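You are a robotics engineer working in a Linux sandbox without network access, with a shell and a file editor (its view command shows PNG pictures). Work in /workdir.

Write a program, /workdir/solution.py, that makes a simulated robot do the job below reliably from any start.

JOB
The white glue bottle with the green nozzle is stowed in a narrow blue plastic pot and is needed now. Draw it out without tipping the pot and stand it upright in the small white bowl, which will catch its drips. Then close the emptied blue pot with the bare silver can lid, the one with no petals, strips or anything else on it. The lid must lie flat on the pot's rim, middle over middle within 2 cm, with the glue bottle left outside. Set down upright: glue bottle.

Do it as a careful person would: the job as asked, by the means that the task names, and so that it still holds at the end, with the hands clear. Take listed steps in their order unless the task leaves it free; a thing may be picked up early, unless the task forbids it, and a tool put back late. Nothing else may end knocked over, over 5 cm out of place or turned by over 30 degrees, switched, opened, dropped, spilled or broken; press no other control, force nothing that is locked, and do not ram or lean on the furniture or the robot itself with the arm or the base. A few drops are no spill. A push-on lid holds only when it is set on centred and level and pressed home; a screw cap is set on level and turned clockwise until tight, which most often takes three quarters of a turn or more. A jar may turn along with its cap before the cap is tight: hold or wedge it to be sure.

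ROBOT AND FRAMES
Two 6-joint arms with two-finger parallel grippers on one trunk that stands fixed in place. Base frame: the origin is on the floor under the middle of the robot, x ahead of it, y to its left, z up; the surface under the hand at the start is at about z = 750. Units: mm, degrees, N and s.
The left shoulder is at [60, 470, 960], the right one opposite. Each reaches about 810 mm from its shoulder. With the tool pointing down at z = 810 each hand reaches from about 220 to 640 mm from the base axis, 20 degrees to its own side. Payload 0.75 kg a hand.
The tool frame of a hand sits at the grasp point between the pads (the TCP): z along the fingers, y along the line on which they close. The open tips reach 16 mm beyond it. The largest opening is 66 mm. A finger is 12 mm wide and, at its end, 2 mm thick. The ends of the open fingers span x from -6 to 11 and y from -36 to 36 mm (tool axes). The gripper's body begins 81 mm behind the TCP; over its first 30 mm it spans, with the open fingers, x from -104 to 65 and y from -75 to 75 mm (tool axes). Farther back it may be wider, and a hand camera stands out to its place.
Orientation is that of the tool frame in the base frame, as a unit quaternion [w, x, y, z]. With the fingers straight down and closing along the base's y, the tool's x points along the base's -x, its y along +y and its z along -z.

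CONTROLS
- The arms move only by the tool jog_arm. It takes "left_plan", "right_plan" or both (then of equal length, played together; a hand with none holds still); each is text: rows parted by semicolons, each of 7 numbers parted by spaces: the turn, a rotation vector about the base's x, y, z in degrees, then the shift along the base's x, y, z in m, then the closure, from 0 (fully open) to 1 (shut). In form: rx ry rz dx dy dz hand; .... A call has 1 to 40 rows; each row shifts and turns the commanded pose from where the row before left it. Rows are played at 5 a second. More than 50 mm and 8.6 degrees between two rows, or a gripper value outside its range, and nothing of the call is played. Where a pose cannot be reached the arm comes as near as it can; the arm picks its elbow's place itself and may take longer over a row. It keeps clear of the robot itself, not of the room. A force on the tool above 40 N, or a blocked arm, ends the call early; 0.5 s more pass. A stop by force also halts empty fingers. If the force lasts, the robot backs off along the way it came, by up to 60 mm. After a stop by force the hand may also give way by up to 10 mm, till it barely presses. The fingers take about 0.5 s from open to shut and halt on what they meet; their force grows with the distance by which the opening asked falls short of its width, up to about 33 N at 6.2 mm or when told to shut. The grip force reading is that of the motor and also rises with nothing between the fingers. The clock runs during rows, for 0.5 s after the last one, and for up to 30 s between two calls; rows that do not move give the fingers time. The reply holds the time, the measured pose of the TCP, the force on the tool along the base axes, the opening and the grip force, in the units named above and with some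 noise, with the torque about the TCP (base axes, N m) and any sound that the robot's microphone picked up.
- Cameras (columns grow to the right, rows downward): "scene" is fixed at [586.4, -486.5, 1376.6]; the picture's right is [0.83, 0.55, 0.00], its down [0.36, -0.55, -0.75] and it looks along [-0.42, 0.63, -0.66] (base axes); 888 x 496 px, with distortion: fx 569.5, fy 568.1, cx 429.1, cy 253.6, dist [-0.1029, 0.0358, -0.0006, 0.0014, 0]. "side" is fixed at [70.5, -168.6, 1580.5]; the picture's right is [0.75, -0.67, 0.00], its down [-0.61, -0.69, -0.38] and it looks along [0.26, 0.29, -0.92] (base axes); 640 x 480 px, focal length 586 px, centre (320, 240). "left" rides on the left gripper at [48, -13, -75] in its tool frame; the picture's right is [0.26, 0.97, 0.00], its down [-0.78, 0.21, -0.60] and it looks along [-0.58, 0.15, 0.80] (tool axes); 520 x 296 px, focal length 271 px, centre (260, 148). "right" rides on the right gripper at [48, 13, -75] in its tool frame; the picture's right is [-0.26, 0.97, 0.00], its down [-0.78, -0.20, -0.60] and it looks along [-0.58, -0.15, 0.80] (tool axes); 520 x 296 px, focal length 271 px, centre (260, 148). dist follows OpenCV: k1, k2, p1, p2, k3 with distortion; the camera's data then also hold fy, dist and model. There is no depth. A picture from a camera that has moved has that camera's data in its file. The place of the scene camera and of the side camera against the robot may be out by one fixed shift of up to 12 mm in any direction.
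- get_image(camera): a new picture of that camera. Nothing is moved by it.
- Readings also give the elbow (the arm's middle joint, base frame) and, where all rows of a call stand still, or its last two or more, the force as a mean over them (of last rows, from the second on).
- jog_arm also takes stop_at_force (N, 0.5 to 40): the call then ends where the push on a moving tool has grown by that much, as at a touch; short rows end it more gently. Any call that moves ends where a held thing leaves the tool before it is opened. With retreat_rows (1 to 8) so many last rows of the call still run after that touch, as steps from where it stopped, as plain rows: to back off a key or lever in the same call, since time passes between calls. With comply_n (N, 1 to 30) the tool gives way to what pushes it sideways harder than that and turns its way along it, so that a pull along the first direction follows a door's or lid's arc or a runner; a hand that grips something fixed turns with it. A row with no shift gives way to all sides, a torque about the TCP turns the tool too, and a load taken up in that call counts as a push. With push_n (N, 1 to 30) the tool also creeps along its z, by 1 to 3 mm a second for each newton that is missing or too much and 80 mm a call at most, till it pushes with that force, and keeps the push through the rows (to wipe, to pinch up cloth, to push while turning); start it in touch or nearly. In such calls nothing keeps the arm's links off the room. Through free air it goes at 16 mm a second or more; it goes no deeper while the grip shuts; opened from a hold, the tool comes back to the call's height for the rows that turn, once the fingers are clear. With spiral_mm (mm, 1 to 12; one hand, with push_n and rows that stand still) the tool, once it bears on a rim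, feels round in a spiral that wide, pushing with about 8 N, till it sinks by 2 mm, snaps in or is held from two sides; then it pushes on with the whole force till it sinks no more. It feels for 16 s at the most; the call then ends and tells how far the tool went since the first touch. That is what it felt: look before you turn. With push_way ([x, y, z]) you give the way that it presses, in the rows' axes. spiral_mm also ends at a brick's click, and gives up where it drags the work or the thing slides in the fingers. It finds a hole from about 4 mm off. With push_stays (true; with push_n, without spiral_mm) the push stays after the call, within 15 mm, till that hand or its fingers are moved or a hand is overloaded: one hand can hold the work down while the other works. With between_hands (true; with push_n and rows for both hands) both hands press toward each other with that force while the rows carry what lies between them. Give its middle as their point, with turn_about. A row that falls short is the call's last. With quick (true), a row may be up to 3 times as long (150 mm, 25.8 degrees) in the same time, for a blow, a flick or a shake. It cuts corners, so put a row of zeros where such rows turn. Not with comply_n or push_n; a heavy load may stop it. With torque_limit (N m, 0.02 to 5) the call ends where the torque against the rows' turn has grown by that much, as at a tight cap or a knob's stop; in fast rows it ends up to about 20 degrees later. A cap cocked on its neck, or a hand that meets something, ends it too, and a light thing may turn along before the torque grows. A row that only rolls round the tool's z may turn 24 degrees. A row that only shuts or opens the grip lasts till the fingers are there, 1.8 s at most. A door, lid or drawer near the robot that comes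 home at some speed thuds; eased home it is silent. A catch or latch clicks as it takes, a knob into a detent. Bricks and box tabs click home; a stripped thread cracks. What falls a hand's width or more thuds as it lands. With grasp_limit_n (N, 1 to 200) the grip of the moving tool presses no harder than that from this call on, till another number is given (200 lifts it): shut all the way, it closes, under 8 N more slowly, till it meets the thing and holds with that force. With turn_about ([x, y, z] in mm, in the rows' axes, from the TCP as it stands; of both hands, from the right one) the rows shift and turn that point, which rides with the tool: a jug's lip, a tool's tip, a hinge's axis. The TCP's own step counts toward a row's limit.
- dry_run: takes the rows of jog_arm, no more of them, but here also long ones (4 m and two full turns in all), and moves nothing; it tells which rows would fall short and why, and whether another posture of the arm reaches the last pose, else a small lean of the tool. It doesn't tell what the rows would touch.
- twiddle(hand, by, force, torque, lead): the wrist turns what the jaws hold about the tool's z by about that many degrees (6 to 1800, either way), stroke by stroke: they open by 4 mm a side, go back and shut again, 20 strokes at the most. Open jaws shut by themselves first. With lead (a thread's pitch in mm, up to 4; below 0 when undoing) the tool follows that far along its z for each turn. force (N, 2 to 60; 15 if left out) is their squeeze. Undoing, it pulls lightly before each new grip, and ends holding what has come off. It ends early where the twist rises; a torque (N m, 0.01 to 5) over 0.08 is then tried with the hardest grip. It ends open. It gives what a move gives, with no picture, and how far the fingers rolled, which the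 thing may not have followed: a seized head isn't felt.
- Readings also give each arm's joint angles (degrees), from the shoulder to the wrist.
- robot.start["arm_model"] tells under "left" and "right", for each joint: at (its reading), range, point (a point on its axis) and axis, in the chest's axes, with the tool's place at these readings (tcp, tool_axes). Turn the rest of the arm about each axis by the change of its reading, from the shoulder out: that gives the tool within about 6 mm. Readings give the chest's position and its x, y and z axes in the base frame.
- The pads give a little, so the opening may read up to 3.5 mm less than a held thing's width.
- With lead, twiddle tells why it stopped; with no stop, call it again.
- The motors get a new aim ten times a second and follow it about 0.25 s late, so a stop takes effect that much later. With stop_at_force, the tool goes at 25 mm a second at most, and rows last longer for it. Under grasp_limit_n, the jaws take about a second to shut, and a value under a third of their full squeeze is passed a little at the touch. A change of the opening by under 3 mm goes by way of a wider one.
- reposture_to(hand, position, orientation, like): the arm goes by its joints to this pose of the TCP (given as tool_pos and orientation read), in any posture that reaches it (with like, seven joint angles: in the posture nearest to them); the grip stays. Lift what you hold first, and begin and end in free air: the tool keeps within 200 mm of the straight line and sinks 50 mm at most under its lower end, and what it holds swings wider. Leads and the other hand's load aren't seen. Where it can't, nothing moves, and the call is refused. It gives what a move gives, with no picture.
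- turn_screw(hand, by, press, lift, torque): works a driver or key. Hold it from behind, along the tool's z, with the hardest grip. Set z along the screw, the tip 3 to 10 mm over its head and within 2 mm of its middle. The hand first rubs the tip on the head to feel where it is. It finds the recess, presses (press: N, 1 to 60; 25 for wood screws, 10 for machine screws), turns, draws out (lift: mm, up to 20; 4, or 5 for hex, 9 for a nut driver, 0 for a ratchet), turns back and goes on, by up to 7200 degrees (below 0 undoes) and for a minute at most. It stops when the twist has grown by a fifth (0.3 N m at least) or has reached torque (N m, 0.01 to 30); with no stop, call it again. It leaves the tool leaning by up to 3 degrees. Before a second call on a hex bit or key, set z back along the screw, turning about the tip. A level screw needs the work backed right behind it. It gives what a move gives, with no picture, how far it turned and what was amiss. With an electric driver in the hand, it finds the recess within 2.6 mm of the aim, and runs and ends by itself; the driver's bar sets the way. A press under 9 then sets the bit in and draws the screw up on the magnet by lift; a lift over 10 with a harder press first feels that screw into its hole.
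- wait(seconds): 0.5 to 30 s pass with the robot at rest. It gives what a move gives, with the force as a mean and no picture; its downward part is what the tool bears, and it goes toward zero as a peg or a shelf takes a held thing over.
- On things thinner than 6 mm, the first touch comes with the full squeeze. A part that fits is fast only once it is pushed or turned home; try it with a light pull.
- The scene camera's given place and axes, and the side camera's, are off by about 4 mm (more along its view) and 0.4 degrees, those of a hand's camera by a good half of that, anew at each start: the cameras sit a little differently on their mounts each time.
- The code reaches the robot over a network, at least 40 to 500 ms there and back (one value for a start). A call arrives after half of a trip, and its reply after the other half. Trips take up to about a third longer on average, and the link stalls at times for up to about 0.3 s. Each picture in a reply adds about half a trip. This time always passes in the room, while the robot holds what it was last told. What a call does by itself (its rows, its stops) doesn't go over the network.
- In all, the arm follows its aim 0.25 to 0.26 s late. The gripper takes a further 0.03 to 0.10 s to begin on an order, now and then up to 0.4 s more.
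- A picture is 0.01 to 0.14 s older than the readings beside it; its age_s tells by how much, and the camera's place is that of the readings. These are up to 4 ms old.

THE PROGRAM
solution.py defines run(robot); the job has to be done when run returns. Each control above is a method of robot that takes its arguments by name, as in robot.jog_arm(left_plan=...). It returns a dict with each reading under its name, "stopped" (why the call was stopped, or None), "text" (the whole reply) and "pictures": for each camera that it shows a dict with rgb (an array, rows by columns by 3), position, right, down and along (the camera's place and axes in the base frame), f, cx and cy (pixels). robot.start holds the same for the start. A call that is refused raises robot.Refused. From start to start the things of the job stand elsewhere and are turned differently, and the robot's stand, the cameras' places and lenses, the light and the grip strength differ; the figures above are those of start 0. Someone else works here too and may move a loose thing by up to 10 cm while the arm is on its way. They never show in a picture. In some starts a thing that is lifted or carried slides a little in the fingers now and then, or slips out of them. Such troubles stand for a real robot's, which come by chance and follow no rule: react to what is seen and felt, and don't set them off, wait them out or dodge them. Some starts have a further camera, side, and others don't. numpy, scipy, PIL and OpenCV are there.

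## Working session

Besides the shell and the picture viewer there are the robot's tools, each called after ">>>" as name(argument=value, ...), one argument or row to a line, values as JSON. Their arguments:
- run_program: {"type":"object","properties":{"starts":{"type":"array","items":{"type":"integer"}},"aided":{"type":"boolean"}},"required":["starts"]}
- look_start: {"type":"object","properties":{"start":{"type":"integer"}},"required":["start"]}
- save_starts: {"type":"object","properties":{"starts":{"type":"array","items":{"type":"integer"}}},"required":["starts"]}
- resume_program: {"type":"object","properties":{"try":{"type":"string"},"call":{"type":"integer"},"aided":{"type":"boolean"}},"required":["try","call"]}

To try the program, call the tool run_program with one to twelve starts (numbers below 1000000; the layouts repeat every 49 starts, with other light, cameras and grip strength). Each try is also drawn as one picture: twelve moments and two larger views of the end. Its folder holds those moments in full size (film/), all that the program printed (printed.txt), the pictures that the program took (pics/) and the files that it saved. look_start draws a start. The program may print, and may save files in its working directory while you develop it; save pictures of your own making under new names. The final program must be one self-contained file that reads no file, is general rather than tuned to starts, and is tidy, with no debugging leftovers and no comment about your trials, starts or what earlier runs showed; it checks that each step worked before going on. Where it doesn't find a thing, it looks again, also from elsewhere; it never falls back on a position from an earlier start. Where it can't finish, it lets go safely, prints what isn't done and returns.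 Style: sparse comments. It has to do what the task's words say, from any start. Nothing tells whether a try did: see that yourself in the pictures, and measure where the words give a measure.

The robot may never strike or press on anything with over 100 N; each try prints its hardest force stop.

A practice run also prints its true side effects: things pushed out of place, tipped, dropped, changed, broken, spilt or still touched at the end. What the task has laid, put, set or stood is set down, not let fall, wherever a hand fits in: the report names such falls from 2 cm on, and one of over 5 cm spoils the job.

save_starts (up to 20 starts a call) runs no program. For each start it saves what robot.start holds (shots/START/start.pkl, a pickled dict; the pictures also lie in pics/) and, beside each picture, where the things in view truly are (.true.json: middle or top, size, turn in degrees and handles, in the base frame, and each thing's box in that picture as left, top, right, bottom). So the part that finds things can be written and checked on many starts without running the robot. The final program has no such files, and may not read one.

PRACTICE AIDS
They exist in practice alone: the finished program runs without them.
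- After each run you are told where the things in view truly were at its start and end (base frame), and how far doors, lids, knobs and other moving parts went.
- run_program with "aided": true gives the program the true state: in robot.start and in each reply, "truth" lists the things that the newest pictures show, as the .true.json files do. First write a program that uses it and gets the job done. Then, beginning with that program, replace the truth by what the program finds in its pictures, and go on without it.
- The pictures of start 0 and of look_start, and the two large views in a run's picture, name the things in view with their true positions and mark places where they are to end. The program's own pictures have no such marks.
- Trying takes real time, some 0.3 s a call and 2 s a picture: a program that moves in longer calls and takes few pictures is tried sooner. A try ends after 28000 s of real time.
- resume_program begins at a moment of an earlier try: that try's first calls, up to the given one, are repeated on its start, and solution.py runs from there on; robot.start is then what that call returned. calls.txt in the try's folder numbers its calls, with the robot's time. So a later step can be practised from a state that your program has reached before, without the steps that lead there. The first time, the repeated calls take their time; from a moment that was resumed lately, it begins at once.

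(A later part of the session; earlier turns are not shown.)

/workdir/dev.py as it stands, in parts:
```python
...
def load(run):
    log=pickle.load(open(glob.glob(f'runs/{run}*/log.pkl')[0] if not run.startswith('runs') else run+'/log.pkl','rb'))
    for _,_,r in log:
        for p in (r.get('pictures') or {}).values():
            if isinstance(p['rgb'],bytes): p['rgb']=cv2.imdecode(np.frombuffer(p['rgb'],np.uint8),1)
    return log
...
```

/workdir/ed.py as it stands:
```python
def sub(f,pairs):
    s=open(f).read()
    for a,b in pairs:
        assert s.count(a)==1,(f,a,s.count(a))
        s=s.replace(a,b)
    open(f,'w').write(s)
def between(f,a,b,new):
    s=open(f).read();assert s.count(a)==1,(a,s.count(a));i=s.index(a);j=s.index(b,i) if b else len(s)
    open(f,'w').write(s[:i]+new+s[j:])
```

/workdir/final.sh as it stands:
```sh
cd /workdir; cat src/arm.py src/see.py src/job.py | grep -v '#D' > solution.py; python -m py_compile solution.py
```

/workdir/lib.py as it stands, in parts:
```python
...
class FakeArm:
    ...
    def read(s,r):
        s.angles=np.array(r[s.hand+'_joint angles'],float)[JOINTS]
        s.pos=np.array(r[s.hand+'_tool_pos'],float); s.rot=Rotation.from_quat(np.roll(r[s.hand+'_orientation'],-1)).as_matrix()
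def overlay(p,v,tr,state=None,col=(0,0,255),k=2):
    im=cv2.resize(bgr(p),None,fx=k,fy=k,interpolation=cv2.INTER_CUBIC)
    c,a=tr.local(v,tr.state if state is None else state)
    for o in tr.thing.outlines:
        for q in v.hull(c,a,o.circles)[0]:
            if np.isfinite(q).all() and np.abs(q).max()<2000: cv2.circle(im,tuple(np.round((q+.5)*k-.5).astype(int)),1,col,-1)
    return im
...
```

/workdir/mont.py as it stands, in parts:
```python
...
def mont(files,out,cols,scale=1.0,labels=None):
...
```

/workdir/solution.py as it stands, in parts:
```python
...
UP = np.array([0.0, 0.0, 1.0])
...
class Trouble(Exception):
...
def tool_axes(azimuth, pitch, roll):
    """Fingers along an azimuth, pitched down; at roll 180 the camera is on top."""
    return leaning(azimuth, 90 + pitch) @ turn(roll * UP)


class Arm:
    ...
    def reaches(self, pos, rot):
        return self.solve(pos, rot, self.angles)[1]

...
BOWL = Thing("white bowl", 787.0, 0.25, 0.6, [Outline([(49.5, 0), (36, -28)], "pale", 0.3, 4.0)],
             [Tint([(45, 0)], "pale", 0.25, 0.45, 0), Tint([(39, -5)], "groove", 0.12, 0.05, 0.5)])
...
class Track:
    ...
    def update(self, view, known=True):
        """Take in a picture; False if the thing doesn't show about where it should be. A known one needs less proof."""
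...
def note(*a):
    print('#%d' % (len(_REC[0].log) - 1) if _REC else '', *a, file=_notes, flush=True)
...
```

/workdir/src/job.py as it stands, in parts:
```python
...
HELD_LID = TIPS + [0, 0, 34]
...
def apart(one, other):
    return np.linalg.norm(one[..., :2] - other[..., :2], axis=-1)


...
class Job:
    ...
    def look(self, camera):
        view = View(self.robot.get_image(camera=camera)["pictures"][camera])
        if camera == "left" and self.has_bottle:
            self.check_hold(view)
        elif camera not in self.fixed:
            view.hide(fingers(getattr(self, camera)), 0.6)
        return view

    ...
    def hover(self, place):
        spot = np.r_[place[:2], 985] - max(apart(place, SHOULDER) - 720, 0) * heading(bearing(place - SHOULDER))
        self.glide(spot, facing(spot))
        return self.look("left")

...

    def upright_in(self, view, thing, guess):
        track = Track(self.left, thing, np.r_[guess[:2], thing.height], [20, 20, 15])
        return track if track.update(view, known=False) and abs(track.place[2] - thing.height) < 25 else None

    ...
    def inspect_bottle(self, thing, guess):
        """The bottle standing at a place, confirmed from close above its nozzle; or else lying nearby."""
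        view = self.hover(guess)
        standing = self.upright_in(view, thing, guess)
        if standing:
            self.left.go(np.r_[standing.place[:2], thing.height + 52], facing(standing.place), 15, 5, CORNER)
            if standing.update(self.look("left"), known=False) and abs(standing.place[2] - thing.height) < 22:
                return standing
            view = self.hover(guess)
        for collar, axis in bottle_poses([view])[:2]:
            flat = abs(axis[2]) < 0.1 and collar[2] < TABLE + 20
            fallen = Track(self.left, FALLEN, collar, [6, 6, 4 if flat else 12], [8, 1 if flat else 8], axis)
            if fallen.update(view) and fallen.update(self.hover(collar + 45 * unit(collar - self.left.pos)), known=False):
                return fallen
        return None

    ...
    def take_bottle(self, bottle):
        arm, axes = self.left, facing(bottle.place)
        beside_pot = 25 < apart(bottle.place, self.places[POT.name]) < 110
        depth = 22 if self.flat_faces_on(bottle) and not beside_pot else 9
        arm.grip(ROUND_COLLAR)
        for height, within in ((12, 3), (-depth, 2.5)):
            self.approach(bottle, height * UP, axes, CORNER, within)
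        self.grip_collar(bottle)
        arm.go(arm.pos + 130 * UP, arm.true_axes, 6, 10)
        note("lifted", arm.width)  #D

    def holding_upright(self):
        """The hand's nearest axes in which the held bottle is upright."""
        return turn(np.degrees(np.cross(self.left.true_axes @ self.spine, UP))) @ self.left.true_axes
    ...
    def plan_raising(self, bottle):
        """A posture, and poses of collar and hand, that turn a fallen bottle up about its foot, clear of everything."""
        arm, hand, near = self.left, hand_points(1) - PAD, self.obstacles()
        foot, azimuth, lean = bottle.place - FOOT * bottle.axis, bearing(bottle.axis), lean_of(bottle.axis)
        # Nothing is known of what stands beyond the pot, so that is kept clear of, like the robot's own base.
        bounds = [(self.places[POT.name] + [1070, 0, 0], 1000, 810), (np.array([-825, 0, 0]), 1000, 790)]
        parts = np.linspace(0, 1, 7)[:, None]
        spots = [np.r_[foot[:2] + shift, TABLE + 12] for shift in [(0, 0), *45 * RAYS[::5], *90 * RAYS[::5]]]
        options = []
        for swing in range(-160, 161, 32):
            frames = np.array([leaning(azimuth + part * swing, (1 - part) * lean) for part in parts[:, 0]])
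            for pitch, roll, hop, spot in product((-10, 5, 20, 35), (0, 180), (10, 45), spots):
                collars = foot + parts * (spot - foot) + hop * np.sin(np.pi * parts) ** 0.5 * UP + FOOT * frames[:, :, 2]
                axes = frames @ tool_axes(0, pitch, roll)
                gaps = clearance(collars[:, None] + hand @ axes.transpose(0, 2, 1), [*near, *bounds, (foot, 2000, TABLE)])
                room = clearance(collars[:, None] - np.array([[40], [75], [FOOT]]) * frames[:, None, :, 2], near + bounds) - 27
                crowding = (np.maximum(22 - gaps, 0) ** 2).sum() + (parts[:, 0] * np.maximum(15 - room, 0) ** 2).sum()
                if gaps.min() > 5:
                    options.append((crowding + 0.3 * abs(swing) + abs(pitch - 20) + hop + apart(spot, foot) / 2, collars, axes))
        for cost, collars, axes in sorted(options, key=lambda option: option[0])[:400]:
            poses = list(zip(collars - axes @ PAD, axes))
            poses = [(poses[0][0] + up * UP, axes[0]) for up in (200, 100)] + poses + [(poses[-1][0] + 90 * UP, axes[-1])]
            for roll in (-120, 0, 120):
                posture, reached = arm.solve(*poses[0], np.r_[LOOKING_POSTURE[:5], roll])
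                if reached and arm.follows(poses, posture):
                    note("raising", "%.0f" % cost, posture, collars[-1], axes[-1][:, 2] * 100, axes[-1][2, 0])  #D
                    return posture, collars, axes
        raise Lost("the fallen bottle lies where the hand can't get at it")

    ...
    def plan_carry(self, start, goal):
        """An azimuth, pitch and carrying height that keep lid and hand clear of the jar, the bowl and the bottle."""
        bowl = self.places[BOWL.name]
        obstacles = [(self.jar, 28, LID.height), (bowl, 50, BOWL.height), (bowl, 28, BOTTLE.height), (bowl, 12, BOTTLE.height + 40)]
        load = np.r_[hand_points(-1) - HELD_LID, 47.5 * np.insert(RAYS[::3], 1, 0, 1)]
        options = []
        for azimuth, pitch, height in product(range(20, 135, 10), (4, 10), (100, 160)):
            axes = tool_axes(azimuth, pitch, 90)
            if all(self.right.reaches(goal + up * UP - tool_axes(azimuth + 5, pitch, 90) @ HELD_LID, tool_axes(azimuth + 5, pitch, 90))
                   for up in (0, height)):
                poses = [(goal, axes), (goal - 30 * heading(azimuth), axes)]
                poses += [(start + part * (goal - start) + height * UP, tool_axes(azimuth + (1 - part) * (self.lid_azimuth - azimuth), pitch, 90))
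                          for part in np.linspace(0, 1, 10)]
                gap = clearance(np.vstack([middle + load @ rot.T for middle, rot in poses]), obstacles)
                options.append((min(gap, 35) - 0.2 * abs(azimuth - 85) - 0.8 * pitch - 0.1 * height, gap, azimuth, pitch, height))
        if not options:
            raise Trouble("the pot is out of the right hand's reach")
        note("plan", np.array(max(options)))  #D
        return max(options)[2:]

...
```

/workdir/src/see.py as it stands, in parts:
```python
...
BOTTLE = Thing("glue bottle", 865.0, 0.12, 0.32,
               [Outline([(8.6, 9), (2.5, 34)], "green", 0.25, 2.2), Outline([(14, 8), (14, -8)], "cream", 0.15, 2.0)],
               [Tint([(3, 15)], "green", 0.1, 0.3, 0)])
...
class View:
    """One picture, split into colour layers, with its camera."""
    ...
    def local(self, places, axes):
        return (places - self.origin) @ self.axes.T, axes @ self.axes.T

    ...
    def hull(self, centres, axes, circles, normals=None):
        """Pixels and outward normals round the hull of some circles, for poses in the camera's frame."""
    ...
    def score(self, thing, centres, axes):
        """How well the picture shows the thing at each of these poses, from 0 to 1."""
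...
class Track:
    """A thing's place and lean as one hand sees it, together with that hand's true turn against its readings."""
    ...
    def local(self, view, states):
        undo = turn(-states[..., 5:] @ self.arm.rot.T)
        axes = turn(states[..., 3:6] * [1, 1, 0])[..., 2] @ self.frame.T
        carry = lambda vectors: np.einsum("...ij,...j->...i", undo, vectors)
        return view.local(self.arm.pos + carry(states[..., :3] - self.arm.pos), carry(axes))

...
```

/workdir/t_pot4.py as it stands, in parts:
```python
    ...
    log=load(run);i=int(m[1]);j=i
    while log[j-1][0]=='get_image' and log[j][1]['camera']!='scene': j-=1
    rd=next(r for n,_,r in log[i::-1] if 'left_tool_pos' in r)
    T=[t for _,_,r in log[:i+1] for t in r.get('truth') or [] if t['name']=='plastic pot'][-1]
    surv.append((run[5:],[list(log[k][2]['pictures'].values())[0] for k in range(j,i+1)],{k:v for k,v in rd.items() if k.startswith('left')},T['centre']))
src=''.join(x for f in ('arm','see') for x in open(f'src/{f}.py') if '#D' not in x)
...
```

```bash
cd /workdir && cat > t_bot.py <<'E'
from lib import *
ims=[];labs=[]
for a in '028_start48:58 028_start111:120 028_start112:123 029_start34:110 024_start34:120 028_start107:53 028_start105:49'.split():
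    run,i=a.split(':');i=int(i);log=load('runs/'+run)
    while log[i][0]!='get_image': i+=1
    rd=next(r for n,_,r in log[i::-1] if 'left_tool_pos' in r);p=log[i][2]['pictures']['left'];n,st,sc=log[i][2]['fits'][0]
    arm=FakeArm('left');arm.read(rd);v=View(p);t=Track(arm,BOTTLE,st[:3],1)
    c=v.hull(*t.local(v,st),BOTTLE.outlines[1].circles)[0].mean(0).astype(int);sl=np.s_[max(c[1]-55,0):max(c[1]-55,0)+100,c[0]-45:c[0]+45]
    im=overlay(p,v,t,st)[2*sl[0].start:2*sl[0].stop,2*sl[1].start:2*sl[1].stop]
    b=cv2.resize(np.repeat((v.layers['cream'][sl]*500+128).clip(0,255).astype(np.uint8)[...,None],3,2),None,fx=2,fy=2)
    parts=[v.score(BOTTLE._replace(outlines=[o]),*t.local(v,st[None]))[0] for o in BOTTLE.outlines]
    ims.append(np.vstack([im,b]));labs.append('%.2f %.2f %.2f'%(sc,*parts))
mont(ims,'v/a.png',7,1.15,labs)
E
python t_bot.py
```

```text
(no output)
```

View /workdir/v/a.png

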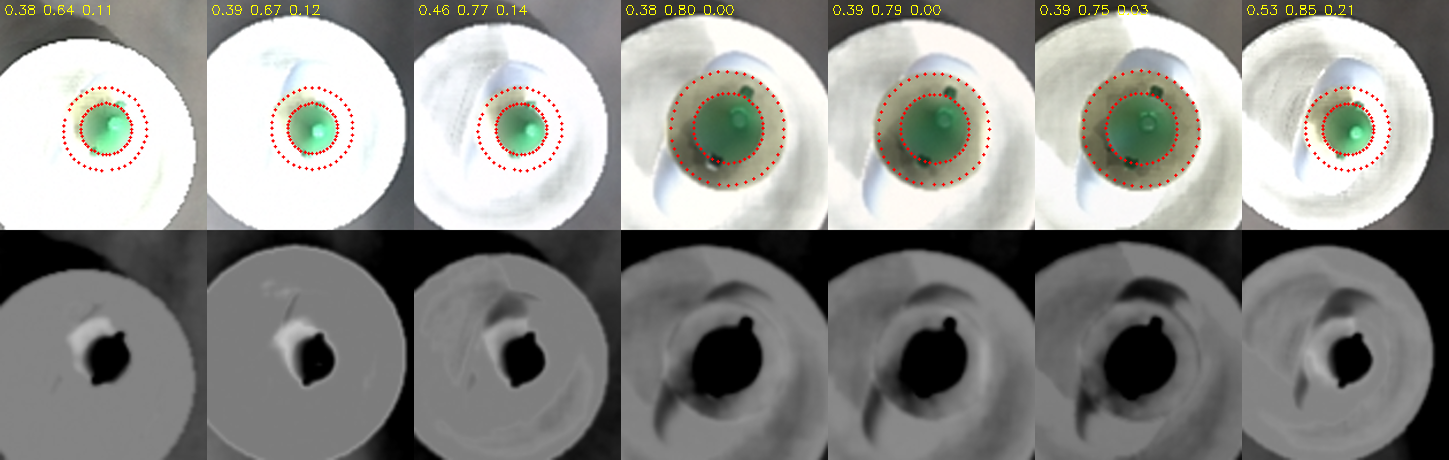

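```bash
cd /workdir && python - <<'E'
from ed import *
sub('src/job.py',[
('''    def upright_in(self, view, thing, guess):
        track = Track(self.left, thing, np.r_[guess[:2], thing.height], [20, 20, 15])
        return track if track.update(view, known=False) and''','''    def upright_in(self, view, thing, guess, known=False):
        track = Track(self.left, thing, np.r_[guess[:2], thing.height], [20, 20, 15])
        return track if track.update(view, known) and'''),
('''        view = self.hover(guess)
        standing = self.upright_in(view, thing, guess)
''','''        view, known = self.hover(guess), self.bottle_set and apart(guess, self.places[BOWL.name]) < 30
        standing = self.upright_in(view, thing, guess, known)
'''),
('''            if standing.update(self.look("left"), known=False) and abs''','''            if standing.update(self.look("left"), known) and abs'''),
])
E
sh final.sh; grep -n "def upright_in" -A22 solution.py; awk 'length>140' solution.py | wc -l; grep -c "#D\|note(" solution.py; python - <<'E'
import ast,re
s=open('/workdir/solution.py').read()
t=ast.parse(s)
names=set()
for n in ast.walk(t):
    if isinstance(n,(ast.FunctionDef,ast.ClassDef)): names.add(n.name)
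    if isinstance(n,ast.Name) and isinstance(n.ctx,ast.Store): names.add(n.id)
    if isinstance(n,ast.Attribute) and isinstance(n.ctx,ast.Store): names.add(n.attr)
    if isinstance(n,ast.alias): names.add(n.asname or n.name)
print([n for n in names if len(re.findall(r'\b%s\b'%n,s))<2])
for f in ast.walk(t):
    if isinstance(f,ast.FunctionDef):
        st={n.id for n in ast.walk(f) if isinstance(n,ast.Name) and isinstance(n.ctx,ast.Store)}|{a.arg for a in f.args.args}
        ld={n.id for n in ast.walk(f) if isinstance(n,ast.Name) and isinstance(n.ctx,ast.Load)}
        u=st-ld-{'_','self'}
        if u: print(f.name,u)
E
```

```text
650:    def upright_in(self, view, thing, guess, known=False):
651-        track = Track(self.left, thing, np.r_[guess[:2], thing.height], [20, 20, 15])
652-        return track if track.update(view, known) and abs(track.place[2] - thing.height) < 25 else None
653-
654-    def inspect_bowl(self, thing, guess):
655-        return self.upright_in(self.hover(guess), thing, guess)
656-
657-    def inspect_bottle(self, thing, guess):
658-        """The bottle standing at a place, confirmed from close above its nozzle; or else lying nearby."""
659-        view, known = self.hover(guess), self.bottle_set and apart(guess, self.places[BOWL.name]) < 30
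660-        standing = self.upright_in(view, thing, guess, known)
661-        if standing:
662-            self.left.go(np.r_[standing.place[:2], thing.height + 52], facing(standing.place), 15, 5, CORNER)
663-            if standing.update(self.look("left"), known) and abs(standing.place[2] - thing.height) < 22:
664-                return standing
665-            view = self.hover(guess)
666-        for collar, axis in bottle_poses([view])[:2]:
667-            flat = abs(axis[2]) < 0.1 and collar[2] < TABLE + 20
668-            fallen = Track(self.left, FALLEN, collar, [6, 6, 4 if flat else 12], [8, 1 if flat else 8], axis)
669-            if fallen.update(view) and fallen.update(self.hover(collar + 45 * unit(collar - self.left.pos)), known=False):
670-                return fallen
671-        return None
672-
1
0
['cost']
plan_raising {'cost'}
```

```bash
cd /workdir && python - <<'E'
from ed import *
sub('src/job.py',[
('for cost, collars, axes in sorted','for _, collars, axes in sorted'),
('note("raising", "%.0f" % cost, posture','note("raising", posture'),
('''        note("lifted", arm.width)  #D
''','''        note("lifted", arm.width)  #D
        if not self.has_bottle:
            raise Trouble("the bottle slipped out of the fingers")
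'''),
('''                poses += [(start + part * (goal - start) + height * UP, tool_axes(azimuth + (1 - part) * (self.lid_azimuth - azimuth), pitch, 90))
                          for part in np.linspace(0, 1, 10)]
''','''                poses += [(middle + height * UP, tool_axes(way, pitch, 90))
                          for middle, way in zip(np.linspace(start, goal, 10), np.linspace(self.lid_azimuth, azimuth, 10))]
'''),
])
E
sh final.sh; awk 'length>135 {print FILENAME":"FNR": "length}' solution.py; grep -n "def plan_carry" -A20 solution.py; grep -n "slipped out" solution.py
```

```text
888:    def plan_carry(self, start, goal):
889-        """An azimuth, pitch and carrying height that keep lid and hand clear of the jar, the bowl and the bottle."""
890-        bowl = self.places[BOWL.name]
891-        obstacles = [(self.jar, 28, LID.height), (bowl, 50, BOWL.height), (bowl, 28, BOTTLE.height), (bowl, 12, BOTTLE.height + 40)]
892-        load = np.r_[hand_points(-1) - HELD_LID, 47.5 * np.insert(RAYS[::3], 1, 0, 1)]
893-        options = []
894-        for azimuth, pitch, height in product(range(20, 135, 10), (4, 10), (100, 160)):
895-            axes = tool_axes(azimuth, pitch, 90)
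896-            if all(self.right.reaches(goal + up * UP - tool_axes(azimuth + 5, pitch, 90) @ HELD_LID, tool_axes(azimuth + 5, pitch, 90))
897-                   for up in (0, height)):
898-                poses = [(goal, axes), (goal - 30 * heading(azimuth), axes)]
899-                poses += [(middle + height * UP, tool_axes(way, pitch, 90))
900-                          for middle, way in zip(np.linspace(start, goal, 10), np.linspace(self.lid_azimuth, azimuth, 10))]
901-                gap = clearance(np.vstack([middle + load @ rot.T for middle, rot in poses]), obstacles)
902-                options.append((min(gap, 35) - 0.2 * abs(azimuth - 85) - 0.8 * pitch - 0.1 * height, gap, azimuth, pitch, height))
903-        if not options:
904-            raise Trouble("the pot is out of the right hand's reach")
905-        return max(options)[2:]
906-
907-    def set_lid(self, pot):
908-        arm = self.right
704:            raise Trouble("the bottle slipped out of the fingers")
```

```bash
cd /workdir && python - <<'E'
from ed import *
sub('src/job.py',[
('0.1 * height, gap, azimuth, pitch, height))','0.1 * height, azimuth, pitch, height))'),
('return max(options)[2:]','return max(options)[1:]'),
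('''            axes = tool_axes(azimuth, pitch, 90)
            if all(self.right.reaches(goal + up * UP - tool_axes(azimuth + 5, pitch, 90) @ HELD_LID, tool_axes(azimuth + 5, pitch, 90))
                   for up in (0, height)):
''','''            axes, farther = tool_axes(azimuth, pitch, 90), tool_axes(azimuth + 5, pitch, 90)
            if all(self.right.reaches(goal + up * UP - farther @ HELD_LID, farther) for up in (0, height)):
'''),
])
E
sh final.sh; grep -n "def plan_carry" -A17 solution.py | tail -13; cp solution.py final_v2.py
```

```text
893-        options = []
894-        for azimuth, pitch, height in product(range(20, 135, 10), (4, 10), (100, 160)):
895-            axes, farther = tool_axes(azimuth, pitch, 90), tool_axes(azimuth + 5, pitch, 90)
896-            if all(self.right.reaches(goal + up * UP - farther @ HELD_LID, farther) for up in (0, height)):
897-                poses = [(goal, axes), (goal - 30 * heading(azimuth), axes)]
898-                poses += [(middle + height * UP, tool_axes(way, pitch, 90))
899-                          for middle, way in zip(np.linspace(start, goal, 10), np.linspace(self.lid_azimuth, azimuth, 10))]
900-                gap = clearance(np.vstack([middle + load @ rot.T for middle, rot in poses]), obstacles)
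901-                options.append((min(gap, 35) - 0.2 * abs(azimuth - 85) - 0.8 * pitch - 0.1 * height, azimuth, pitch, height))
902-        if not options:
903-            raise Trouble("the pot is out of the right hand's reach")
904-        return max(options)[1:]
905-
```

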